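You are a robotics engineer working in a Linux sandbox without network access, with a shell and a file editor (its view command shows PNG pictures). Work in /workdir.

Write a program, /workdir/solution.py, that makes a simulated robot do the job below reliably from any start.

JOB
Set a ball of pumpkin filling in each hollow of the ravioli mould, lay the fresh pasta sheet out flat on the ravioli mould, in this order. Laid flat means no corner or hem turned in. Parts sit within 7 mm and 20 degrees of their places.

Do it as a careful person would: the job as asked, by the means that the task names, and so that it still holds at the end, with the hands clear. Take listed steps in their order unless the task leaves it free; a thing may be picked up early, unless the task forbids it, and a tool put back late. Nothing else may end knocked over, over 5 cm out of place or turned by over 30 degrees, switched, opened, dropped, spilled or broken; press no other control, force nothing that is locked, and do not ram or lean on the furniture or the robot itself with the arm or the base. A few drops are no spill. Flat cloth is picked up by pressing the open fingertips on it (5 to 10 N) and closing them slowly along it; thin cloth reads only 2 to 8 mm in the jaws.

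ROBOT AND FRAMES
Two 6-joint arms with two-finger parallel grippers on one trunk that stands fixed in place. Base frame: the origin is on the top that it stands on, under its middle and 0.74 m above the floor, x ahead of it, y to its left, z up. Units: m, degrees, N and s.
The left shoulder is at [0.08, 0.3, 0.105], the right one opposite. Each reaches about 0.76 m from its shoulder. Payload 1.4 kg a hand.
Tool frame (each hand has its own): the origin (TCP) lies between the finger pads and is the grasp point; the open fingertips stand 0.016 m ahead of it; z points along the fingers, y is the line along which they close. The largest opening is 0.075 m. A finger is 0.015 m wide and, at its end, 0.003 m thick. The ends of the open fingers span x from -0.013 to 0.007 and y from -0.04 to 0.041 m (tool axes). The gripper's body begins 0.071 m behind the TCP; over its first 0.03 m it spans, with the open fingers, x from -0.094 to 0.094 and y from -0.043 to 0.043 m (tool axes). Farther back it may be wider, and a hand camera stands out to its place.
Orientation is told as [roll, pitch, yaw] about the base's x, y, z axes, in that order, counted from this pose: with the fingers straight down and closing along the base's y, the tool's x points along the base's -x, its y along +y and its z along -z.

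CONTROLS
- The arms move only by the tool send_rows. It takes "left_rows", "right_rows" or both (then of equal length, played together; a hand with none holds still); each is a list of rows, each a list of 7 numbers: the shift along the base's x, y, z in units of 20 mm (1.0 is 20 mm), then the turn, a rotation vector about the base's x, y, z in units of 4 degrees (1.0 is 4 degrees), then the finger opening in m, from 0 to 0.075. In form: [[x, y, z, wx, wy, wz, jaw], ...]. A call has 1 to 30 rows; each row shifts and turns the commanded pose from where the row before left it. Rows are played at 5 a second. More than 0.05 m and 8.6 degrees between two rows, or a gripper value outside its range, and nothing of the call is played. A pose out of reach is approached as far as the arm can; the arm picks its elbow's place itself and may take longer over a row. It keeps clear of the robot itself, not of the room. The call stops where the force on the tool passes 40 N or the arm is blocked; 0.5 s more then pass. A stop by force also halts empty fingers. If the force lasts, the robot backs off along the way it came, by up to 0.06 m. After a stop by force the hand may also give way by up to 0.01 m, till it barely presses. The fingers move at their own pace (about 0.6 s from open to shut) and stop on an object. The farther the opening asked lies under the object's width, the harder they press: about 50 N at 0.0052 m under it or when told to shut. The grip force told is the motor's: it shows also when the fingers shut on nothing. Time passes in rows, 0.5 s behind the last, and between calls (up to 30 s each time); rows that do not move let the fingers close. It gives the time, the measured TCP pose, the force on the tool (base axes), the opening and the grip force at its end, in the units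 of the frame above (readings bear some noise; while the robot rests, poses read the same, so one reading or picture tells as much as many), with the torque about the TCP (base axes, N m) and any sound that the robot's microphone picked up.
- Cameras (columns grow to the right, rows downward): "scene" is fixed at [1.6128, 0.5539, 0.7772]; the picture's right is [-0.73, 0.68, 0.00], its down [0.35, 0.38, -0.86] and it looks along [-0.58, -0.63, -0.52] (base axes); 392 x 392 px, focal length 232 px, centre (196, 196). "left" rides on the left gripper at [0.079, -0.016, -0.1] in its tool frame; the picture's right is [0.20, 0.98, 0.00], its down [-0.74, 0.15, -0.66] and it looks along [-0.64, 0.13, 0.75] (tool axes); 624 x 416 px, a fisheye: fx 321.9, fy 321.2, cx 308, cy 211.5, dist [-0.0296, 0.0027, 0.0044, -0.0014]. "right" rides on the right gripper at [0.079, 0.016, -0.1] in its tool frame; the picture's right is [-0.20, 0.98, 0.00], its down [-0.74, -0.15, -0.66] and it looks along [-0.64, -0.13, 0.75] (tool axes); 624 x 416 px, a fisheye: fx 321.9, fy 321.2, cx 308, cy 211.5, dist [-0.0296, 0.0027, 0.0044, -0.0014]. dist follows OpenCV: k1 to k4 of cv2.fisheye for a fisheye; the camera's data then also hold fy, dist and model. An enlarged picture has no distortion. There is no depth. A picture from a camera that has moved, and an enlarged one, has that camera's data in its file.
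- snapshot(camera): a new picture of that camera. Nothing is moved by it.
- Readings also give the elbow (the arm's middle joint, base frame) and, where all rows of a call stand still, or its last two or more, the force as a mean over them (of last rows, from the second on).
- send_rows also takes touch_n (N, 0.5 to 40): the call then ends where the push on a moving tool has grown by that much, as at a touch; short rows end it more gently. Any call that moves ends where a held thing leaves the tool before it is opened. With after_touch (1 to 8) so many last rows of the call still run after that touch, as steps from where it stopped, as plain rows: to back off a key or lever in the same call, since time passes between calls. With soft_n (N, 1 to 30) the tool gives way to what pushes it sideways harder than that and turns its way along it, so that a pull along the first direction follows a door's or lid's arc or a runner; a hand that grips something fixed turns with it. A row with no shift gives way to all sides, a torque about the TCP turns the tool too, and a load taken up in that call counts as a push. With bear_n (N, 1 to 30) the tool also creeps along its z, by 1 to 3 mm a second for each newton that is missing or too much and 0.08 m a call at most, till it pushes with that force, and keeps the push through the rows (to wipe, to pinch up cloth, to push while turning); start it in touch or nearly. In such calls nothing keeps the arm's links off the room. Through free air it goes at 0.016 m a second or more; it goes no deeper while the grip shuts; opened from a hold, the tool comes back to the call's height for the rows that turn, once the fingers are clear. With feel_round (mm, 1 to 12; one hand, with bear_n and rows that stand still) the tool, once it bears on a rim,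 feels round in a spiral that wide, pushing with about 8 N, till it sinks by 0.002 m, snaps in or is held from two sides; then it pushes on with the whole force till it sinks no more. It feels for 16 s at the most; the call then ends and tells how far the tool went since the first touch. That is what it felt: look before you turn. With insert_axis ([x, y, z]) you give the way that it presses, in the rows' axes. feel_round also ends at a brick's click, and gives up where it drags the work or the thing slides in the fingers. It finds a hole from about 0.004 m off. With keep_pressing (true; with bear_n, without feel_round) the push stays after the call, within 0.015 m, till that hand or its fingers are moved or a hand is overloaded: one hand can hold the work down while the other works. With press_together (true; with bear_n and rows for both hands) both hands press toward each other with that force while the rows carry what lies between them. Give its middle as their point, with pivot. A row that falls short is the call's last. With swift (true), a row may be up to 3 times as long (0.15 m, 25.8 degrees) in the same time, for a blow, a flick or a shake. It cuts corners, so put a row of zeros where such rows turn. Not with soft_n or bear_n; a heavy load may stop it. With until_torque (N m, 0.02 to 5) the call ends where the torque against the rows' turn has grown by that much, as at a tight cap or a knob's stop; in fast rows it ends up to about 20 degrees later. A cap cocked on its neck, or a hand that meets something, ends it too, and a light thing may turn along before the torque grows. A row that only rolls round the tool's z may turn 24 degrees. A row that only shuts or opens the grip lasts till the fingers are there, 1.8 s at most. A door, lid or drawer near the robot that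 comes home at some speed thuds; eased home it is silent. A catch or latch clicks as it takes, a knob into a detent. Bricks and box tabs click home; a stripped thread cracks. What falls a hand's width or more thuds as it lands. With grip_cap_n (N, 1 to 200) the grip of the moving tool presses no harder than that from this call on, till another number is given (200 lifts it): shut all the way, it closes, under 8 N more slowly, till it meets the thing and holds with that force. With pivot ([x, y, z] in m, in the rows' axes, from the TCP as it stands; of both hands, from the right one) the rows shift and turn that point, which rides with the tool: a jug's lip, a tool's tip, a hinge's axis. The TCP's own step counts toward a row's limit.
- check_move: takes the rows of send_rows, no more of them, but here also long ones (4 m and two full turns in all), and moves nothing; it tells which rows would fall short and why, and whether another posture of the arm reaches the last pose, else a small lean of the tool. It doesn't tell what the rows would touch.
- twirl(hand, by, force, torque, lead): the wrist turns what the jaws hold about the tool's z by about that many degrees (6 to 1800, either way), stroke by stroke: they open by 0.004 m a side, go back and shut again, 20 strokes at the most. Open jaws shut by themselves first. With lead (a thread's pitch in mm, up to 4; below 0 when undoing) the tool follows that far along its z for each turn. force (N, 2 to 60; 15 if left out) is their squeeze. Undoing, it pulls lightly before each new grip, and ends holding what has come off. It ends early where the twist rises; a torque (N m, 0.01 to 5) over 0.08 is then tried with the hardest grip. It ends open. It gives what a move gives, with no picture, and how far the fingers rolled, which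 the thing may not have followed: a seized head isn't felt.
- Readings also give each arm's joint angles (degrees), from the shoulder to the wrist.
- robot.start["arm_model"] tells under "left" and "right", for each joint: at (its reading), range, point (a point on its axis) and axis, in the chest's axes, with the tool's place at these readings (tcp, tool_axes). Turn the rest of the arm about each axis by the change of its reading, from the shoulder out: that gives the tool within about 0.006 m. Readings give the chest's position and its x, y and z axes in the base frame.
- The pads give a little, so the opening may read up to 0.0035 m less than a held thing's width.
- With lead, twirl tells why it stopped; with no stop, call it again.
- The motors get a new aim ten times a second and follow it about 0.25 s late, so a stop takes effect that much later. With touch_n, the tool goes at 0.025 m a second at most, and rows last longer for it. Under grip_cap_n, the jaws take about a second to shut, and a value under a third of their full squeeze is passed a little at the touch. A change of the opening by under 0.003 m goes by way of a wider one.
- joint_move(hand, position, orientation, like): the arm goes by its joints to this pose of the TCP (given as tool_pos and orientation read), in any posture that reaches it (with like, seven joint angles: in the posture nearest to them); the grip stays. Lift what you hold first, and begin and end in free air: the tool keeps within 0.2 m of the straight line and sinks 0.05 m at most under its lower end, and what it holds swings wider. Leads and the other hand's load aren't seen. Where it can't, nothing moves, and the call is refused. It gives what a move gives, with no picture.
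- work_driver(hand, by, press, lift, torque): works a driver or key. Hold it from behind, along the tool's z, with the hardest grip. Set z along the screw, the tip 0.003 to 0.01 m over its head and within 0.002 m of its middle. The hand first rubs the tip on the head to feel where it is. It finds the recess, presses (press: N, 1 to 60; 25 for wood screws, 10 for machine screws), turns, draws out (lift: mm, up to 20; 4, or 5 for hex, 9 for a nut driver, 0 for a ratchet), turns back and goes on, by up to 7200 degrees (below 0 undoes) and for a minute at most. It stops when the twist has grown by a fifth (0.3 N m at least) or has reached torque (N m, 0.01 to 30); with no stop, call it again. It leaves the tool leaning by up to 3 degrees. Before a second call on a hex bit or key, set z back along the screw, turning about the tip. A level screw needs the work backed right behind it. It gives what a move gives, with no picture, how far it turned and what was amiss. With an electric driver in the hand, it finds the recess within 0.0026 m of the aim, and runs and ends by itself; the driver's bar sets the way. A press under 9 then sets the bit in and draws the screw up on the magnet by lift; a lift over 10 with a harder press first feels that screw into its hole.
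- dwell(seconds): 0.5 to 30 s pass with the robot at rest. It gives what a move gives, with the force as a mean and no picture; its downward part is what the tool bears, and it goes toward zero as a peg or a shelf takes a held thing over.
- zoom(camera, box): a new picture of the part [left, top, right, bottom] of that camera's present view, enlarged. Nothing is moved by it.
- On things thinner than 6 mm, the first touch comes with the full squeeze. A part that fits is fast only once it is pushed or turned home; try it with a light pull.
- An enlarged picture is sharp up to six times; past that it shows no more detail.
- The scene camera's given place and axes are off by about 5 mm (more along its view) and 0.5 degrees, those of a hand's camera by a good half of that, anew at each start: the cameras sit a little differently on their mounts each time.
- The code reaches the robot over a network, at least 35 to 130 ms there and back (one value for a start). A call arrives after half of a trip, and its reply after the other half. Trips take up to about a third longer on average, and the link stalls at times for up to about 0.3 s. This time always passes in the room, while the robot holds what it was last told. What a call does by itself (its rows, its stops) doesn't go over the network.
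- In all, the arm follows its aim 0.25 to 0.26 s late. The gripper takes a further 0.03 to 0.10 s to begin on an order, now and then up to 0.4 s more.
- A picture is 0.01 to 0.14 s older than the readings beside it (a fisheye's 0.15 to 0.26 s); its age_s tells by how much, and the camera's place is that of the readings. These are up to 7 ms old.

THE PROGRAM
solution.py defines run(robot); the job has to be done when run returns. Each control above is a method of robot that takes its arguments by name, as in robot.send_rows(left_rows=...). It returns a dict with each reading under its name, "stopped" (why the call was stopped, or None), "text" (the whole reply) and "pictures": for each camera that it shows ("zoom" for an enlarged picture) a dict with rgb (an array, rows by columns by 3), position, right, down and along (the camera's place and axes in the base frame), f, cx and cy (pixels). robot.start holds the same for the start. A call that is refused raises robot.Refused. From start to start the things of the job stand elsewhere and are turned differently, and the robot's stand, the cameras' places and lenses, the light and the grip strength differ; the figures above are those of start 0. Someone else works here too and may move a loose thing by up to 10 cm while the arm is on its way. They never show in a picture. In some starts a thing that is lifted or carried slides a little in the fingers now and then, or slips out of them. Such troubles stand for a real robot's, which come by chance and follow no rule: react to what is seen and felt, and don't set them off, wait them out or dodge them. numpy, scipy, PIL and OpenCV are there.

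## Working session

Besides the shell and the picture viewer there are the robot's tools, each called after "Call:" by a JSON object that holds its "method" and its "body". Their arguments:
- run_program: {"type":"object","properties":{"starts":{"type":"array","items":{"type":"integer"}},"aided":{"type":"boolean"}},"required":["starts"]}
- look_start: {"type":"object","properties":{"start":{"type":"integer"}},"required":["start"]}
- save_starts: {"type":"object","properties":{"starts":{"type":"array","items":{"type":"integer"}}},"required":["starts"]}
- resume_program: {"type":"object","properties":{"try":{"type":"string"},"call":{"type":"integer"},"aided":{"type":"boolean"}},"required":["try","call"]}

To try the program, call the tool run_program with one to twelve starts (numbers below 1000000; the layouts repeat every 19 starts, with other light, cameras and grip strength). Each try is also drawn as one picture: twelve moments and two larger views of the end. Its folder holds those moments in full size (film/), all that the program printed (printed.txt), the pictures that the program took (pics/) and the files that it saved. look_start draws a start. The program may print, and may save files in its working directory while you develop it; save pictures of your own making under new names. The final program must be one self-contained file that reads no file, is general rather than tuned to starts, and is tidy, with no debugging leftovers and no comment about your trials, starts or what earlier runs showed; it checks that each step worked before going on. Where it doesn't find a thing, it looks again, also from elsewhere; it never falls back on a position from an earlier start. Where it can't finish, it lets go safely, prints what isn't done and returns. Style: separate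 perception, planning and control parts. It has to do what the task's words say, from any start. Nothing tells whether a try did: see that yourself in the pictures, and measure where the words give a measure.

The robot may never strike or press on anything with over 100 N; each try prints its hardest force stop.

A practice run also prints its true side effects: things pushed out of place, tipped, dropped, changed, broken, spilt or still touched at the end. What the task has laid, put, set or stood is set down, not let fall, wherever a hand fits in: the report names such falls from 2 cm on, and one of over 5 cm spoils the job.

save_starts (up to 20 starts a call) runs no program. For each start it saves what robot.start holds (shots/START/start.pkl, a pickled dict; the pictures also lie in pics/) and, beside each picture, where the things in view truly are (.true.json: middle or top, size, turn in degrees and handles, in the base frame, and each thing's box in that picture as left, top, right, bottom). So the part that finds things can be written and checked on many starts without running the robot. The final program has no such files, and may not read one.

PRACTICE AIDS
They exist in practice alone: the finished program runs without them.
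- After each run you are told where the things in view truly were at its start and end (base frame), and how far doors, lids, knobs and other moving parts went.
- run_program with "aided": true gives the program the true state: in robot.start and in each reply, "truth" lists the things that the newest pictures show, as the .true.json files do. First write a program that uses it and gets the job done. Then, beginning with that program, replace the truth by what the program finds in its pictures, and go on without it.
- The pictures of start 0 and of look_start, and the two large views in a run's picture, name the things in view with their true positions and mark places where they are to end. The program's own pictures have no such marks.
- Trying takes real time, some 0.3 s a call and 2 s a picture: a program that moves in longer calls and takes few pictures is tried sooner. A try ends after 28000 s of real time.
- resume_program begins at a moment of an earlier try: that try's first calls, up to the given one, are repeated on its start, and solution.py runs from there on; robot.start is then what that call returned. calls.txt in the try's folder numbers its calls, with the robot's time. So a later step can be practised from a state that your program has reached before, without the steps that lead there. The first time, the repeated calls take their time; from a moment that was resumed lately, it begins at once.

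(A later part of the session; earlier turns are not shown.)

```bash
cd /workdir && ls && wc -l src/*.py && cat dev/build.sh && cat src/a_common.py src/b_view.py
```

```text
dev
pics
runs
shots
solution.py
src
start0
  137 src/a_common.py
  203 src/b_view.py
   84 src/c_ball.py
   87 src/d_mould.py
  184 src/e_sheet.py
   87 src/f_cover.py
  168 src/m_plan.py
  174 src/n_plan_sheet.py
  181 src/p_arm.py
  128 src/q_search.py
  214 src/r_fill.py
  261 src/s_cover.py
   10 src/z_run.py
 1918 total
#!/bin/bash
cd /workdir; cat src/*.py $1 dev/tail.py > solution.py; python3 -c "import ast;ast.parse(open('solution.py').read())"; date
"""Fill a ravioli mould with balls of filling and cover it with the pasta sheet.

Perception finds the things in pictures, planning turns them into hand poses,
control moves the hands and checks each step. Lengths are in metres and angles
in degrees, unless a name or a comment says otherwise.
"""
import contextlib
import copy
import itertools
from dataclasses import dataclass

import cv2
import numpy as np
from scipy import ndimage
from scipy.optimize import least_squares
from scipy.spatial.transform import Rotation

# ------------------------------------------------------------------ sizes

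BALL_RADIUS = 0.0152
BALL_HEIGHT = 0.018          # of its middle, on the platter
SEAT_HEIGHT = 0.021          # of its middle, in a hollow
MOULD_TOP = 0.026
LINING = np.array([0.096, 0.066])          # half sizes of the dough in the mould
HOLLOW_RADIUS = 0.021
HOLLOWS = np.array([[x, y, 0.0] for x in (-0.062, 0.0, 0.062) for y in (-0.031, 0.031)])
MOULD = np.array([0.1, 0.07])
PLATE = np.array([0.115, 0.075])           # the pasta board is a plate with a raised block on it
PLATE_TOP = 0.008
BLOCK = np.array([0.105, 0.047])
BLOCK_TOP = 0.028
SHEET = np.array([0.095, 0.065])
SHEET_THICKNESS = 0.0014
FINGER_REACH = 0.016         # fingertips ahead of the TCP
FINGERTIP = np.array([0.0058, 0.0016, FINGER_REACH])    # its corner that the camera sees, jaws shut
FULL_OPENING = 0.075
CAMERA = np.array([0.079, 0.0, -0.1])       # a hand's camera, in tool axes
CLEAR_SIGHT = np.array([-0.47, 0.0, 0.88])  # the middle of what it sees past the fingers
TABLE_TINT = np.array([0.15, 0.25])         # of the light wood: log of red over green and of green over blue

UP = np.array([0.0, 0.0, 1.0])
FINGERS_DOWN = np.diag([-1.0, 1.0, -1.0])


# --------------------------------------------------------------- geometry

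def turn(vector):
    """Rotation matrix of a rotation vector in radians."""
    return cv2.Rodrigues(np.asarray(vector, float))[0]


def turn_of(rotation):
    """Rotation vector, in radians, of a rotation matrix."""
    return Rotation.from_matrix(rotation).as_rotvec()


def about_z(angle):
    return turn([0.0, 0.0, np.radians(angle)])


def attitude(roll, pitch, yaw):
    """Tool axes for an orientation as the robot tells it."""
    return Rotation.from_euler('xyz', [roll, pitch, yaw], degrees=True).as_matrix() @ FINGERS_DOWN


def heading(vector):
    return float(np.degrees(np.arctan2(vector[1], vector[0])))


def direction(angle):
    return about_z(angle)[:, 0]


def wrap(angle, period=360.0):
    return (angle + period / 2) % period - period / 2


def at_height(point, z):
    return np.array([point[0], point[1], z])


def flat_distance(a, b):
    return float(np.hypot(a[0] - b[0], a[1] - b[1]))


def unit(vectors):
    return vectors / np.linalg.norm(vectors, axis=-1, keepdims=True)


def outside(points, half):
    """How far points lie outside a rectangle round the origin; below zero inside it."""
    beyond = np.abs(np.asarray(points)[..., :2]) - half
    return np.linalg.norm(np.maximum(beyond, 0), axis=-1) + np.minimum(beyond.max(-1), 0)


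def grid(half, spacing):
    """Level points all over a rectangle round the origin."""
    x, y = (np.arange(-int(h / spacing), int(h / spacing) + 1) * spacing for h in half)
    return np.array([[a, b, 0.0] for a in x for b in y])


@dataclass
class Pose:
    """Place and axes of a thing or a tool."""
    p: np.ndarray
    R: np.ndarray

    @property
    def yaw(self):
        return heading(self.R[:, 0])

    def world(self, points):
        return np.asarray(points) @ self.R.T + self.p

    def local(self, points):
        return (np.asarray(points) - self.p) @ self.R

    def nudged(self, step):
        """Shifted by step[:3] and turned by step[3:] (radians) about its own origin."""
        return Pose(self.p + step[:3], turn(step[3:]) @ self.R)

    def slid(self, step):
        """Shifted by step[:2] on its level and turned by step[2] (radians) about the upright."""
        return self.nudged(np.array([step[0], step[1], 0.0, 0.0, 0.0, step[2]]))

    def shifted(self, offset):
        return Pose(self.p + offset, self.R)

    def carrying(self, before, other):
        """Where another pose has come to that rode along while this one came here from before."""
        return Pose(self.world(before.local(other.p)), self.R @ before.R.T @ other.R)

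    def facing(self, yaw):
        """The same pose of a thing that is alike end for end, its x axis nearer to a yaw."""
        return self if abs(wrap(self.yaw - yaw)) <= 90 else Pose(self.p, self.R @ about_z(180))


# ============================================================= PERCEPTION

class View:
    """A picture with the camera that took it."""

    def __init__(self, picture, gains=1.0):
        self.rgb = cv2.GaussianBlur(picture['rgb'] * np.float32(gains), (0, 0), 0.6)
        axes = np.array([picture['right'], picture['down'], picture['along']], float).T
        self.camera = Pose(np.array(picture['position'], float), Rotation.from_matrix(axes).as_matrix())
        self.focal = np.array([picture['f'], picture.get('fy', picture['f'])], float)
        self.centre = np.array([picture['cx'], picture['cy']], float) - 0.5
        self.fisheye = tuple(picture['dist']) if picture.get('model') == 'fisheye' else None
        self.usable = np.ones(self.rgb.shape[:2], np.float32)

    def _bend(self, angle):
        k, square = self.fisheye, angle * angle
        return 1 + square * (k[0] + square * (k[1] + square * (k[2] + square * k[3])))

    def project(self, points):
        c = self.camera.local(points)
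        if self.fisheye is None:
            scale = 1 / np.maximum(c[..., 2], 1e-6)
        else:
            radius = np.hypot(c[..., 0], c[..., 1]) + 1e-12
            angle = np.minimum(np.arctan2(radius, c[..., 2]), 1.4)
            scale = angle * self._bend(angle) / radius
        return self.centre + self.focal * c[..., :2] * scale[..., None]

    def rays(self, pixels):
        xy = (np.asarray(pixels, float) - self.centre) / self.focal
        if self.fisheye is None:
            z = np.ones(xy.shape[:-1])
        else:
            bent = np.linalg.norm(xy, axis=-1) + 1e-12
            angle = bent
            for _ in range(4):
                angle = bent / self._bend(angle)
            z = bent / np.tan(angle)
        return unit(np.concatenate([xy, z[..., None]], -1)) @ self.camera.R.T

    def on_level(self, pixels, z):
        rays = self.rays(pixels)
        reach = (z - self.camera.p[2]) / np.minimum(rays[..., 2], -1e-3)
        return self.camera.p + rays * reach[..., None]

    def middle(self):
        """The point of the table in the middle of the picture."""
        return self.on_level(np.array(self.usable.shape[::-1]) / 2, 0.0)

    def read(self, pixels, image=None):
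        """Values at a 2-D array of pixel places, and whether each can be used."""
        pixels = pixels.astype(np.float32)
        u, v = pixels[..., 0], pixels[..., 1]
        values = cv2.remap(self.rgb if image is None else image, u, v, cv2.INTER_LINEAR)
        return values, cv2.remap(self.usable, u, v, cv2.INTER_LINEAR) > 0.99

    def from_above(self, centre, half, z, cell):
        """The level z round a centre as a map: its points, colours and where it is seen."""
        steps = np.arange(-half, half + cell / 2, cell)
        x, y = np.meshgrid(centre[0] + steps, centre[1] + steps)
        points = np.dstack([x, y, np.full_like(x, z)])
        return (points, *self.read(self.project(points)))

    def without(self, mask):
        """The same view with some pixels left out of use."""
        view = copy.copy(self)
        view.usable = self.usable * ~mask
        return view

    def raised(self, height):
        """The same view from a camera that is in truth so much higher."""
        view = copy.copy(self)
        view.camera = self.camera.shifted(height * UP)
        return view

    def covered_by(self, points):
        """The pixels inside the convex outline of some points."""
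        mask = np.zeros(self.usable.shape, np.uint8)
        pixels = np.round(np.clip(self.project(points), -5000, 5000)).astype(np.int32)
        cv2.fillConvexPoly(mask, cv2.convexHull(pixels), 1)
        return mask > 0


def colour_gains(view):
    """Gains for red, green and blue that take the colour cast out of a view in which the table top prevails."""
    rows, columns = np.indices(view.usable.shape)
    points = view.on_level(np.dstack([columns, rows]), 0.0)
    colours = view.rgb[outside(points - [0.35, 0.0, 0.0], np.array([0.35, 0.6])) < 0]
    colours = colours[colours[:, 1] > 0.7 * np.percentile(colours[:, 1], 90)]
    redder, yellower = -np.median(np.diff(np.log(colours + 4)), 0) - TABLE_TINT
    return np.exp([-redder, 0.0, yellower])


def hand_view(picture, read_tool, tool, opening, mount, gains=1.0):
    """A hand camera's view as from the true tool pose, its mount corrected and the fingers masked."""
    view = View(picture, gains)
    view.camera = Pose(tool.world(read_tool.local(view.camera.p) + mount), tool.R @ read_tool.R.T @ view.camera.R)
    rows, columns = np.indices(view.usable.shape)
    view.usable[np.hypot(columns - view.centre[0], rows - view.centre[1]) > 335] = 0
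    sections = ((0.0175, 0.007, 0.005), (-0.02, 0.013, 0.013), (-0.058, 0.021, 0.027))
    for side in (-1, 1):
        finger = [[x, side * (opening / 2 + y), z] for z, width, thickness in sections
                  for x in (-width, width) for y in (-0.001, thickness)]
        view.usable[view.covered_by(tool.world(finger))] = 0
    view.usable[int(view.project(tool.world([0.02, 0.0, -0.056]))[1]):] = 0
    return view


def fingertip_pixel(view, expected):
    """The topmost point of the dark finger near a pixel, or None where its background is dark too."""
    u, v = np.round(expected).astype(int)
    fine = 4
    window = cv2.resize(view.rgb[v - 22:v + 26, u - 26:u + 27].max(-1), None, fx=fine, fy=fine,
                        interpolation=cv2.INTER_CUBIC)
    dark = np.percentile(window, 3)
    labels, _ = ndimage.label(window < (dark + np.median(window[:16 * fine])) / 2)
    sizes = np.bincount(labels[-1], minlength=2)
    rows, columns = np.nonzero(labels == 1 + sizes[1:].argmax())
    if len(rows) == 0 or rows.min() < 5 * fine:
        return None
    top = rows.min()
    tip = rows < top + 3 * fine
    column = window[:, int(columns[tip].mean())]
    behind, within = column[top - 5 * fine:top - 3 * fine].min(), column[min(top + 4 * fine, len(column) - 1)]
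    if behind < 2 * dark or within > 1.45 * dark or not 13 < tip.sum() / fine ** 2 < 23:
        return None
    return np.array([u - 26 + (columns[tip].mean() + 0.5) / fine - 0.5, v - 22 + top / fine - 0.5])


def mount_error(picture, tool, opening):
    """How far a hand camera is from its given place (tool axes), told by the open fingertips."""
    view = View(picture)
    tips = tool.world([(FINGERTIP + [0, opening / 2, 0]) * [1, side, 1] for side in (-1, 1)])
    seen = [fingertip_pixel(view, pixel) for pixel in view.project(tips)]
    if any(pixel is None for pixel in seen):
        return None
    fit = least_squares(lambda shift: (view.project(tips - tool.R @ shift) - seen).ravel(),
                        np.zeros(3), x_scale=0.001)
    return fit.x if np.abs(fit.fun).max() < 1.2 and np.linalg.norm(fit.x) < 0.02 else None


def find_edges(view, pixels, normals, reach, image=None):
    """Slide each pixel along its normal to the strongest edge within reach.

    With an image, an edge is a rise in it; without, any change of colour.
    Gives the new pixels and each edge's strength.
    """
    steps = np.arange(-reach - 1, reach + 1.25, 0.5)
    values, seen = view.read(pixels[:, None] + steps[None, :, None] * normals[:, None], image)
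    slope = values[:, 3:] - values[:, :-3]
    if image is None:
        slope = np.linalg.norm(slope, axis=-1) / (values[..., 0].max(1, keepdims=True) + 20)
    slope = np.where(seen[:, 3:] & seen[:, :-3], slope, np.nan)
    peak = 1 + np.nan_to_num(slope[:, 1:-1], nan=-1e6).argmax(1)
    before, top, after = (slope[np.arange(len(peak)), peak + k] for k in (-1, 0, 1))
    good = (top >= before) & (top >= after) & (seen.mean(1) > 0.6)
    fraction = np.nan_to_num(0.5 * (after - before) / (2 * top - before - after + 1e-6))
    offset = steps[peak] + 0.75 + 0.5 * np.clip(fraction, -1, 1)
    return pixels + offset[:, None] * normals, np.where(good, top, 0)


def rectangle_outline(half, spacing):
    """Points along a rectangle's sides, with their outward normals."""
    points, normals = [], []
    for axis in (0, 1):
        along = np.arange(spacing / 2, half[1 - axis] - 0.004, spacing)
        for sign in (-1, 1):
            for place in np.r_[-along[::-1], along]:
                point, normal = np.zeros(3), np.zeros(3)
                point[axis], point[1 - axis], normal[axis] = sign * half[axis], place, sign
                points.append(point)
                normals.append(normal)
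    return np.array(points), np.array(normals)


def image_normals(view, points, normals):
    """Pixels of level outline points, and the outline's outward normals in the picture."""
    pixels = view.project(points)
    tangents = unit(view.project(points + 0.001 * np.cross(UP, normals)) - pixels)
    across = tangents[:, ::-1] * [1, -1]
    outward = view.project(points + 0.001 * normals) - pixels
    return pixels, across * np.sign((across * outward).sum(1))[:, None]


def window_mean(values, seen, window):
    """Mean of the seen values in a window round each cell of a map, and the share that is seen."""
    kernel = (window / window.sum()).astype(np.float32)
    share = cv2.filter2D(seen.astype(np.float32), -1, kernel, borderType=cv2.BORDER_CONSTANT)
    total = cv2.filter2D(values * seen, -1, kernel, borderType=cv2.BORDER_CONSTANT)
    return total / np.maximum(share, 1e-3), share


def best_poses(scores, yaws, points, centre, half, least, count):
    """The level poses at the peaks of maps of scores, one map for each yaw; best first."""
    best, best_yaw = scores.max(0), yaws[scores.argmax(0)]
    best[np.abs(points - centre)[..., :2].max(-1) > half] = 0
    poses = []
    while len(poses) < count and best.max() >= least:
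        at = np.unravel_index(best.argmax(), best.shape)
        poses.append(Pose(points[at], about_z(best_yaw[at])))
        best[np.linalg.norm(points - points[at], axis=-1) < 0.025] = 0
    return poses
```

```bash
cd /workdir && cat src/e_sheet.py src/f_cover.py
```

```text
# -------------------------------------------------------- sheet and board

@dataclass
class Support:
    """A raised level top that the sheet can lie on."""
    pose: Pose
    half: np.ndarray

    def overhang(self, points):
        return outside(self.pose.local(points), self.half)

    def outward(self, points):
        local = self.pose.local(points)
        beyond = np.sign(local) * np.maximum(np.abs(local) - np.r_[self.half, np.inf], 0)
        return unit(beyond + [1e-9, 0, 0]) @ self.pose.R.T


def drape(points, supports):
    """Where points of a flat sheet come to lie when it hangs from its supports down to the table."""
    overhangs = [0.0, 0.015, 0.025, 0.032, 0.043, 0.06]
    sag = [0.0, 0.02, 0.18, 0.43, 0.93, 1.0]
    pull = [0.0, 0.0, 0.0005, 0.002, 0.006, 0.007]
    result = points * [1, 1, 0]
    for support in supports:
        overhang = support.overhang(points)
        hung = points - support.outward(points) * np.interp(overhang, overhangs, pull)[:, None]
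        hung[:, 2] = SHEET_THICKNESS + support.pose.p[2] * (1 - np.interp(overhang, overhangs, sag))
        result = np.where(hung[:, 2:] > result[:, 2:], hung, result)
    return result


def tints(view):
    """How red and how yellow each pixel is, whatever its brightness."""
    red, green, blue = np.moveaxis(np.log(cv2.GaussianBlur(view.rgb, (0, 0), 0.9) + 4), -1, 0)
    return red - green, green - blue


def dough_image(view):
    """High on pasta, lower on the table and lowest on the board and the filling."""
    redness, yellowness = tints(view)
    too_red = np.clip(redness - 0.25, 0, np.where(yellowness > 0.55, 0.18, 0.08))
    return (np.minimum(yellowness, 0.55) - 2.5 * too_red).astype(np.float32)


def board_mask(view):
    redness, yellowness = tints(view)
    green = view.rgb[..., 1]
    wood = (redness > 0.25) & (yellowness < 0.55) & (green > 14) & (green < 0.7 * np.percentile(green, 90))
    return ndimage.binary_closing(ndimage.binary_opening(wood, iterations=2), iterations=2)


def band_mean(values, seen, centre, half, yaw, cell):
    """Mean of the seen values in a turned rectangle beside each cell of a map, and the share that is seen."""
    steps = np.arange(-int(0.15 / cell), int(0.15 / cell) + 1) * cell
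    cells = np.dstack([*np.meshgrid(steps, steps), np.zeros((len(steps),) * 2)]) @ about_z(yaw)
    return window_mean(values, seen, outside(cells[..., :2] - centre, half) < 0)


def sheet_guesses(view, dough, centre, half, yaws, count):
    """Flat poses at which a map shows a patch of dough of the sheet's size, best first."""
    cell, band = 0.005, 0.009
    points, _, seen = view.from_above(centre, half + 0.14, 0.02, cell)
    values = view.read(view.project(points), dough)[0]
    scores = []
    for yaw in yaws:
        core, core_seen = band_mean(values, seen, np.zeros(2), SHEET - 0.01, yaw, cell)
        score = np.where((core_seen > 0.4) & (core > 0.24), 0.0, -1.0)
        for normal in np.array([[1, 0], [-1, 0], [0, 1], [0, -1]]):
            size = np.where(normal, band, SHEET - 0.005)
            (inner, inner_seen), (outer, outer_seen) = (
                band_mean(values, seen, normal * (SHEET + side * (band + 0.004)), size, yaw, cell) for side in (-1, 1))
            step = np.minimum(inner, core + 0.02) - outer
            score += np.where(np.minimum(inner_seen, outer_seen) > 0.3, np.clip(step, -0.05, 0.14), 0.03)
        scores.append(score)
    return best_poses(np.array(scores), yaws, points, centre, half, 0.2, count)


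def fit_sheet(view, dough, pose, supports, focus=None, height_spread=0.01):
    """Refine a sheet's flat pose on its outline, above all near a focus.

    The camera's height may be off by about height_spread, which the sheet's apparent size tells.
    Gives the pose, its support, and the view from the camera's height so found.
    """
    model, outward = rectangle_outline(SHEET, 0.004)
    sides = (outward @ [1, 2, 0]).astype(int)
    scale, given = view.focal[0] / np.linalg.norm(pose.p - view.camera.p), view.camera.p[2]
    for reach in (0.018, 0.011, 0.006, 0.004):
        flat = pose.world(model)
        points = drape(flat, supports)
        pixels, normals = image_normals(view, points, outward @ pose.R.T)
        found, strength = find_edges(view, pixels, normals, max(2, round(reach * scale)), -dough)
        overhang = np.min([support.overhang(flat) for support in supports], 0)
        facing = ((outward @ pose.R.T) * (view.camera.p - points)).sum(1) > 0
        trust = np.interp(overhang, [0.012, 0.028], [1, 0]) * np.where(facing, 0.6, 0.85) + np.where(facing, 0.4, 0.15)
        if focus is not None:
            trust *= 0.1 + 1 / (1 + (np.linalg.norm((flat - focus)[:, :2], axis=1) / 0.085) ** 6)
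        good = strength > 0.015
        if good.sum() < 25:
            return pose, 0.0, view
        rays = view.rays(found)
        hit = view.on_level(found, points[:, 2]) + flat - points
        weight = trust * np.clip(-rays[:, 2], 0.2, 1) * good

        def misses(step, start=pose):
            moved = hit - rays * step[3] / np.minimum(rays[:, 2:], -0.1)
            return ((start.slid(step).local(moved) - model) * outward).sum(1)

        def residuals(step, lift=view.camera.p[2] - given):
            return np.r_[misses(step) * weight, 0.05 * step[:2], 0.005 * step[2],
                         np.full(4, (lift + step[3]) * 0.001 / height_spread)]

        fit = least_squares(residuals, np.zeros(4), loss='cauchy', f_scale=0.1 * reach + 0.0003,
                            x_scale=[0.001, 0.001, 0.01, 0.002])
        pose, view = pose.slid(fit.x), view.raised(fit.x[3])
    agrees = good & (np.abs(misses(fit.x)) * np.clip(-rays[:, 2], 0.2, 1) < 0.0035)
    seen = view.read(pixels[None])[1][0]
    if focus is not None:
        return pose, float(np.average(agrees, weights=seen * trust ** 2 + 1e-6)), view
    shares = [agrees[seen & (sides == side)].mean() for side in np.unique(sides) if (seen & (sides == side)).sum() > 7]
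    return pose, float(np.mean(shares + [0.3] * (4 - len(shares)))), view


def fit_board(view, sheet, near=None, anywhere=False):
    """The top of the block of the board under or beside a sheet, or None, and the share of its silhouette that fits."""
    wood = board_mask(view) & (view.usable > 0)
    rows, columns = np.indices(wood.shape)
    pixels = np.dstack([columns, rows]).astype(float)
    middle = sheet.p if anywhere else near.p
    distance = np.linalg.norm((view.on_level(pixels, 0.015) - middle)[..., :2], axis=-1)
    labels, count = ndimage.label(wood & (distance < 0.26))
    wood = np.isin(labels, [k for k in range(1, count + 1)
                            if distance[labels == k].min() < 0.13 and (labels == k).sum() > 30])
    border = wood & ~ndimage.binary_erosion(wood)
    if border.sum() < 40:
        return None, 0.0
    every = max(1, border.sum() // 350)
    hidden = ndimage.binary_dilation(view.usable == 0, iterations=4, border_value=1)
    hidden |= view.covered_by(sheet.world(grid(SHEET + 0.008, 0.004)))
    free = ~hidden[border][::every]
    crossings = [(view.on_level(pixels[border][::every], z), half)
                 for z, half in ((0.0, PLATE), (PLATE_TOP, PLATE), (BLOCK_TOP - 0.001, BLOCK))]
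    if free.sum() < 20:
        return None, 0.0

    def misses(step, start):
        board = start.slid(step)
        beyond = np.min([outside(board.local(points), half) for points, half in crossings], 0)
        return np.where(free, beyond, np.maximum(beyond, 0))

    centre = at_height((crossings[1][0].mean(0) + sheet.p) / 2, BLOCK_TOP)
    starts = [near] * (near is not None) + [Pose(centre, about_z(yaw)) for yaw in range(0, 180, 20)] * anywhere
    fits = []
    for board in starts:
        for tolerance in (0.01, 0.002):
            fit = least_squares(misses, np.zeros(3), loss='soft_l1' if tolerance > 0.005 else 'cauchy',
                                f_scale=tolerance, x_scale=[0.001, 0.001, 0.01], args=(board,), max_nfev=30)
            board = board.slid(fit.x)
        fits.append((fit.cost, np.mean(np.abs(fit.fun[free]) < 0.005), board))
    _, agreeing, board = min(fits, key=lambda fit: fit[0])
    return board, agreeing


def find_sheet(view, centre, half, mould, last_board=None):
    """The flat pose of a sheet that is not on the mould, with its board's pose or None; None if there is no sheet."""
    view = view.without(view.covered_by(mould.world(grid(MOULD, 0.005))))
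    dough = dough_image(view)
    results = []
    for guess in sheet_guesses(view, dough, centre, half, np.arange(0, 180, 7.5), 3):
        sheet, board, seen_from = fit_sheet(view, dough, guess, [Support(guess, SHEET + 0.1)])[0], last_board, view
        for least in (0.35, 0.6):
            board, agreeing = fit_board(seen_from, sheet, board, least < 0.5 or board is None)
            board = board if agreeing > least else None
            sheet, support, seen_from = fit_sheet(view, dough, sheet, supports_of(board, mould))
        results.append((support + 0.15 * agreeing, sheet, board))
        if support > 0.75 and board is not None:
            break
    support, sheet, board = max(results, key=lambda result: result[0], default=(0, None, None))
    return (sheet, board) if support > 0.62 else None


def supports_of(board, mould):
    return [Support(mould, MOULD)] + ([] if board is None else [Support(board, BLOCK)])


# ------------------------------------------------- the sheet on the mould

LAID = np.array([0.0935, 0.0665])      # half sizes of the sheet as it lies over the balls


def hem_height(points):
    """How high the sheet's hems stand over the mould's top at points in its axes; the balls bear them up."""
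    borne = np.interp(np.abs(points[..., 0]), [0.05, 0.09], [0.0065, 0.002])
    return borne - np.interp(outside(points, MOULD), [0.0, 0.015, 0.03, 0.045], [0.0, 0.004, 0.014, 0.028])


def cover_map(view, mould, cell):
    """A map, in the mould's axes, of where a sheet lies on or beside it: 1 for sheet, -1 for none, 0 if unknown.

    The sheet is of one colour with the lining, so before that only a bare ball tells anything.
    """
    steps = np.arange(-0.2, 0.2 + cell / 2, cell)
    cells = np.dstack([*np.meshgrid(steps, steps), np.zeros((len(steps),) * 2)])
    points = cells + hem_height(cells)[..., None] * UP
    pixels = view.project(mould.world(points))
    dough, seen = view.read(pixels, dough_image(view))
    ball = view.read(pixels, filling_mask(view).astype(np.float32))[0] > 0.5
    eye = mould.local(view.camera.p)
    beyond = outside(eye + (points - eye) * eye[2] / (eye - points)[..., 2:], LINING)
    inner, outer = seen & (beyond < 0) & ~ball, seen & (beyond > 0.015) & (beyond < 0.05)
    if inner.sum() < 500 or outer.sum() < 500:
        return cells, np.zeros_like(dough)
    pasta = np.median(dough[inner])
    table = min(np.percentile(dough[outer], 60), pasta - 0.05)
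    cover = np.clip((dough - (pasta + table) / 2) / (0.3 * (pasta - table)), -1, 1)
    return cells, (np.where(beyond > 0.0005, cover, -1.0 * ball) * seen).astype(np.float32)


def place_cover(cells, cover):
    """The pose of the sheet that agrees best with a cover map."""
    cell = cells[0, 1, 0] - cells[0, 0, 0]
    window = tuple(int(round(2 * half / cell)) | 1 for half in LAID)
    best = -np.inf, None
    for yaw in np.arange(-36, 36.1, 1.0):
        places = cells @ about_z(yaw).T
        pixels = ((places[..., :2] - cells[0, 0, :2]) / cell).astype(np.float32)
        turned = cv2.remap(cover, pixels[..., 0], pixels[..., 1], cv2.INTER_LINEAR)
        area = cv2.boxFilter(turned, -1, window, normalize=False, borderType=cv2.BORDER_CONSTANT) * cell ** 2
        score = area - 0.008 * np.linalg.norm(places, axis=-1) - 4e-6 * abs(yaw)
        at = np.unravel_index(score.argmax(), score.shape)
        if score[at] > best[0]:
            best = score[at], Pose(places[at], about_z(yaw))
    return best[1]


def trace_hem(view, mould, sheet, normal):
    """How far a hem lies beyond its expected place, at its middle and per length along it; or None.

    The sheet is smooth, so the hem is the first edge that is met from within.
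    """
    tangent, step = np.cross(UP, normal), 0.0005
    along = np.arange(-1, 1.01, 0.02) * (np.abs(tangent[:2]) @ LAID - 0.018)
    across = np.arange(-0.02, 0.012, step)
    points = sheet.world(along[:, None, None] * tangent + (across[:, None] + np.abs(normal[:2]) @ LAID) * normal)
    colours, seen = view.read(view.project(mould.world(points + hem_height(points)[..., None] * UP)))
    slope = np.linalg.norm(ndimage.gaussian_filter(np.log(colours + 8), (4, 1.2, 0), order=(0, 1, 0)), axis=-1)
    least = max(0.005, 3.5 * np.median(slope[:, :12]))
    peaks = (slope > least) & (slope >= ndimage.maximum_filter1d(slope, 5, axis=1))
    peaks[:, :8] = False
    good = peaks.any(1) & ndimage.binary_erosion(seen.all(1), iterations=8, border_value=1)
    if good.mean() < 0.5:
        return None
    offsets = across[peaks.argmax(1)][good]
    fit = least_squares(lambda line: line[0] + line[1] * along[good] - offsets, [np.median(offsets), 0.0],
                        loss='soft_l1', f_scale=0.002, x_scale=[0.001, 0.01])
    return fit.x if np.median(np.abs(fit.fun)) < 0.0025 else None


def sheet_on_mould(view, mould):
    """The pose of the sheet in the mould's axes, and the area in which the picture speaks against it."""
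    cell = 0.001
    cells, cover = cover_map(view, mould, cell)
    sheet = place_cover(cells, cover)
    beyond = outside(sheet.local(cells), LAID)
    amiss = (beyond < -0.003) & (cover < -0.5) | (beyond > 0.005) & (beyond < 0.03) & (cover > 0.5)
    near, tail = np.array([0.0, np.sign(mould.local(view.camera.p)[1]), 0.0]), np.array([-1.0, 0.0, 0.0])
    for normal in (near, tail):
        line = trace_hem(view, mould, sheet, normal)
        if line is not None:
            sheet = sheet.slid([*(sheet.R @ normal * line[0])[:2], -line[1] * (normal is near)])
    return sheet, amiss.sum() * cell ** 2
```

```bash
cd /workdir && cat src/s_cover.py
```

```text
class Covering:
    """The second step: the sheet onto the filled mould."""

    def __init__(self, place):
        self.place = place
        self.rock = 0.5            # the tilt with which both fingertips are thought to bear on the sheet
        self.missed = []           # where the sheet lay before each pinch that took no hold
        self.sheet = self.board = None

    def run(self):
        self.search()
        arm = self.place.arms_for(self.sheet.p, self.place.mould.p)[0]
        for _ in range(14):
            try:
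                self.survey(arm)
                self.learn_tilt()
                if self.board is not None and footing(self.sheet, self.board) < 0.008:
                    self.slide(arm)
                    continue
                chosen, hold = self.choose_hold()
                if chosen is not arm:
                    arm = chosen
                elif self.carry(arm, hold):
                    return
            except Interrupted as reason:
                debug('interrupted', reason)
                arm.set_down()
                self.place.back_off()
        raise Unfinished('the sheet is not laid on the mould')

    def note(self, sheet, board):
        self.sheet = sheet.facing(heading(self.place.mould.p - sheet.p))
        self.place.mould = self.place.mould.facing(self.sheet.yaw)
        self.board = board

    def search(self):
        found = self.place.search(lambda view: find_sheet(view, view.middle(), 0.3, self.place.mould),
                                  [] if self.sheet is None else [self.sheet.p])
        if found is None:
            raise Unfinished('the sheet was not found')
        self.note(*found)

    def survey(self, arm):
        """Look at the whole sheet and its board with a hand's camera, following it if it was moved."""
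        if not arm.pose_errors:
            self.place.survey_mould(arm)
        arm.jaw = 0.0
        for attempt, aside in enumerate((90, 90, 55, 125, 90)):
            view = self.place.hand_view(arm, self.sheet.world(0.3 * PINCH), 0.13, self.sheet.yaw + aside)
            found = None if view is None else find_sheet(view, self.sheet.p, 0.15, self.place.mould, self.board)
            if found is None:
                debug('sheet not seen')
                self.search()
                continue
            moved = flat_distance(found[0].p, self.sheet.p)
            self.note(*found)
            debug('sheet', self.sheet.p[:2] * 1000, round(self.sheet.yaw, 1), 'footing', self.board and round(footing(self.sheet, self.board) * 1000), true_sheet(self.place)[:26])
            if moved < 0.06 and (self.board is not None or attempt > 2):
                return
        raise Unfinished('the sheet could not be seen from close by')

    def learn_tilt(self):
        """After a pinch that took no hold: a finger that bore alone has drawn the sheet its way, so ease that one."""
        if self.missed and self.missed[-1] is not None:
            self.rock += np.copysign(2.5 * 0.8 ** (len(self.missed) - 1), self.missed[-1].local(self.sheet.p)[0])
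            self.missed[-1] = None
            debug('rock', self.rock)

    def slide(self, arm):
        """Slide the sheet on its board with the shut fingers, towards where its hem can be pinched."""
        for start, shift in strokes(arm.kinematics, self.sheet, self.board):
            for pose in pressing_poses(arm.kinematics, start, shift):
                way = arm.way_to(pose.shifted(0.026 * UP), onward=[pose, pose.shifted(shift)])
                if way is not None:
                    arm.follow(way)
                    touched = arm.press_down(0.012, 0.05)
                    debug('slide', shift[:2] * 1000, touched, (tips_of(arm.tool) - start) * 1000)
                    if touched:
                        arm.drag(shift)
                    arm.let_up(0.02)
                    return
        raise Unfinished('the hem of the sheet cannot be brought onto the board')

    def choose_hold(self):
        """An arm and a hold for the draw that keep clear of the robot."""
        mould = self.place.mould
        for arm in self.place.arms_for(self.sheet.p, mould.p):
            self.place.use(arm)
            for hold in holds(arm.kinematics, self.sheet, mould):
                pinch = hold.level(self.sheet.yaw, at_height(self.sheet.world(PINCH), BLOCK_TOP - 0.005))
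                draw = [hold.over(mould, ENTRY), *hold.stations(mould), hold.over(mould, STATIONS[-1] + [0.008, 0.0, -0.006])]
                if arm.way_to(pinch.shifted(0.03 * UP), onward=[pinch] + draw):
                    debug('hold', arm.side, hold.side, hold.pitch, [int(hold.rock(mould.yaw, p) or 0) for p in mould.world(STATIONS)])
                    return arm, hold
        raise Unfinished('no hand can draw the sheet onto the mould')

    def rehearse(self, arm, hold):
        """Go over the mould with the empty hand; gives the mould's pose for the draw, or None if it has moved."""
        arm.jaw = 0.0
        tips, moulds = [], []
        for point in SIGHTINGS:
            arm.travel(hold.over(self.place.mould, point), MOULD_TOP + 0.04, 0.02)
            moulds.append(self.place.track_mould(arm.look()))
            tips.append(tips_of(arm.tool))
            if moulds[-1] is None:
                debug('rehearsal: mould not seen', point)
                return None
        mould = lane(tips, moulds)
        hold.skew = wrap(moulds[1].yaw - mould.yaw)
        debug('lane', mould.p * 1000, round(mould.yaw, 1), 'skew', round(hold.skew, 1), mould.local(tips[0]) * 1000 - moulds[0].local(tips[0]) * 1000)
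        return mould if abs(hold.skew) < 9 and flat_distance(mould.local(tips[0]), moulds[0].local(tips[0])) < 0.012 else None

    def carry(self, arm, hold):
        """Pinch the sheet and draw it over the mould; whether it was laid."""
        place = self.place
        mould = self.rehearse(arm, hold)
        place.survey_mould(arm, across=True)
        if mould is None:
            return False
        outlook, seen = arm.aim, place.mould
        keep(place, arm, 'reference', seen)
        gripped = self.pinch(arm, hold)
        if gripped is None:
            return False
        now = self.lay(arm, hold, mould, (gripped - PINCH) * [1, 0, 0])
        self.tidy(arm, hold, now, *(now.carrying(mould, pose) for pose in (outlook, seen)))
        return True

    def tidy(self, arm, hold, mould, outlook, seen):
        """Smooth the laid sheet and stroke it to the middle, looking from an outlook whence the mould was seen so."""
        upright = Hold(arm.kinematics, hold.side, 0, hold.skew)
        mould = Pose(at_height(mould.p, MOULD_TOP), mould.R)
        centring = Centring()
        for strokes_left in range(9, -1, -1):
            sheet = None
            try:
                arm.jaw = 0.0
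                arm.travel(arm.kinematics.leaned(outlook) or outlook)
                sheet, amiss = sheet_on_mould(arm.look(), seen)
                keep(self.place, arm, 'laid', seen)
                debug('laid', sheet.p[:2] * 1000, round(sheet.yaw), round(amiss * 1e6), true_sheet(self.place, True), true_balls(self.place))
                stroke = centring.next_stroke(sheet) if strokes_left else None
                if stroke is None:
                    break
                start, shift, angle, arm.jaw = stroke
                arm.travel(upright.over(mould, start + 0.024 * UP), MOULD_TOP + 0.04)
                if arm.press_down(0.015, 0.04, 0.005, 9):
                    debug('nudge', start * 1000, shift * 1000, round(angle), round(arm.jaw * 1000), mould.local(tips_of(arm.tool)) * 1000, arm.force)
                    arm.drag(mould.R @ shift, angle)
                    debug('nudged', mould.local(tips_of(arm.tool)) * 1000, arm.force)
                arm.let_up(0.025)
            except Interrupted as reason:
                debug('nudge interrupted', reason)
                self.place.back_off()
        if sheet is None or np.linalg.norm(sheet.p) > 0.007 or abs(sheet.yaw) > 20 or amiss > 600e-6:
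            raise Unfinished('the sheet is not seen to lie flat on the middle of the mould')

    def lay(self, arm, hold, mould, offset):
        """Take the pinched sheet beside the mould, draw it over that and let it go; gives the mould's last pose."""
        for _ in range(4):
            try:
                held = arm.aim.world(hold.toe)
                self.draw(arm, [hold.at(hold.yaw_of(arm.aim), at_height(held, max(held[2], 0.09))),
                                hold.over(mould, ENTRY + offset)])
                debug('entry', true_sheet(self.place, True), round(arm.opening * 1000, 1))
                moved = self.moved_mould(arm, hold, mould)
                if moved is not None:
                    mould = moved
                    continue
                path = hold.stations(mould, offset)
                debug('rocks', [int(hold.rock(mould.yaw + hold.skew, mould.world(p), -l) or 0) for p, l in zip(STATIONS, HEAD_LIFTS)])
                self.draw(arm, path)
                arm.settle(path[-1].p)
                break
            except Interrupted as reason:
                debug('draw interrupted', reason, arm.opening)
                if not self.holds(arm):
                    raise
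        else:
            raise Unfinished('the sheet could not be drawn over the mould')
        debug('end', (mould.local(arm.tool.world(hold.toe)) - offset) * 1000, round(arm.opening * 1000, 1))
        arm.set_jaws(*np.linspace(0, PINCH_OPENING + 0.006, 6)[1:])
        arm.rise(0.09, 0.01)
        return mould

    @staticmethod
    def moved_mould(arm, hold, mould):
        """The mould's new pose for the draw, if it is seen to have been moved."""
        seen = find_mould(arm.look(), mould.p, 0.15, least=0.4)
        if seen is None:
            debug('   mould not seen at entry')
            return None
        tips = tips_of(arm.tool)
        now = Pose(at_height(tips + about_z(-hold.skew) @ (seen.p - tips), mould.p[2]),
                   about_z(seen.facing(mould.yaw).yaw - hold.skew))
        debug('   mould at entry', mould.local(now.p) * 1000, round(wrap(now.yaw - mould.yaw), 1))
        return now if flat_distance(now.p, mould.p) > 0.015 or abs(wrap(now.yaw - mould.yaw)) > 6 else None

    @staticmethod
    def holds(arm):
        return arm.jaw == 0 and arm.opening > 0.0011

    @staticmethod
    def draw(arm, stations):
        path = [arm.aim]
        for station in stations:
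            path += arm.kinematics.line(path[-1], station, 0.008)
        arm.follow(path[1:])

    def see_hem(self, view, spread):
        """Place the sheet anew from a view close to its hem; whether it is still about where it was."""
        view = view.without(view.covered_by(self.place.mould.world(grid(MOULD, 0.005))))
        supports = supports_of(self.board, self.place.mould)
        sheet, support, _ = fit_sheet(view, dough_image(view), self.sheet, supports, self.sheet.world(PINCH), spread)
        debug('   hem', self.sheet.local(sheet.p) * 1000, round(sheet.yaw - self.sheet.yaw, 1), round(support, 2))
        if support < 0.3:
            return False
        if self.board is not None:
            self.board = sheet.carrying(self.sheet, self.board)
        self.sheet = sheet
        return True

    def pinch(self, arm, hold):
        """Press the open fingers on the hem and shut them; gives the point of the sheet that is held, or None."""
        def stand():
            spot = drape(self.sheet.world([PINCH]), supports_of(self.board, self.place.mould))[0]
            return hold.rocked(self.sheet.yaw, spot, self.rock)

        surveyed = self.sheet
        arm.jaw = PINCH_OPENING
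        above = stand().shifted(0.028 * UP)
        arm.travel(arm.kinematics.leaned(above, 2) or above, 0.08)
        if not self.see_hem(arm.look(), 0.01):
            return None
        for _ in range(3):
            arm.line(stand().shifted(0.022 * UP), 0.01)
            if not arm.press_down(0.01, 0.048):
                return None
            sunk = stand().p[2] - arm.tool.p[2]
            view = arm.look().raised(sunk)
            keep(self.place, arm, 'touch', self.sheet, self.board, sunk)
            if not self.see_hem(view, 0.0003):
                return None
            gripped = self.sheet.local(arm.tool.world(hold.toe))
            debug('touch', round(sunk * 1000, 1), gripped * 1000, round(wrap(heading(arm.tool.R[:, 1]) - self.sheet.yaw, 180), 1))
            if abs(gripped[0] - PINCH[0]) < 0.005 and abs(gripped[1]) < 0.005:
                break
            arm.let_up(0.012)
        with contextlib.suppress(Interrupted):      # a fold that gives way feels like a loss
            arm.set_jaws(*np.linspace(PINCH_OPENING, 0, 9)[1:], grip_cap_n=200)
        arm.set_jaws(0.0)
        arm.shift(0.022 * UP, 0.006)
        debug('pinched', round(arm.opening * 1000, 1))
        if self.holds(arm):
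            return gripped
        self.missed.append(surveyed)
        arm.shift(-0.01 * UP, 0.006)
        arm.set_jaws(0.015, 0.03, PINCH_OPENING)
        return None
```

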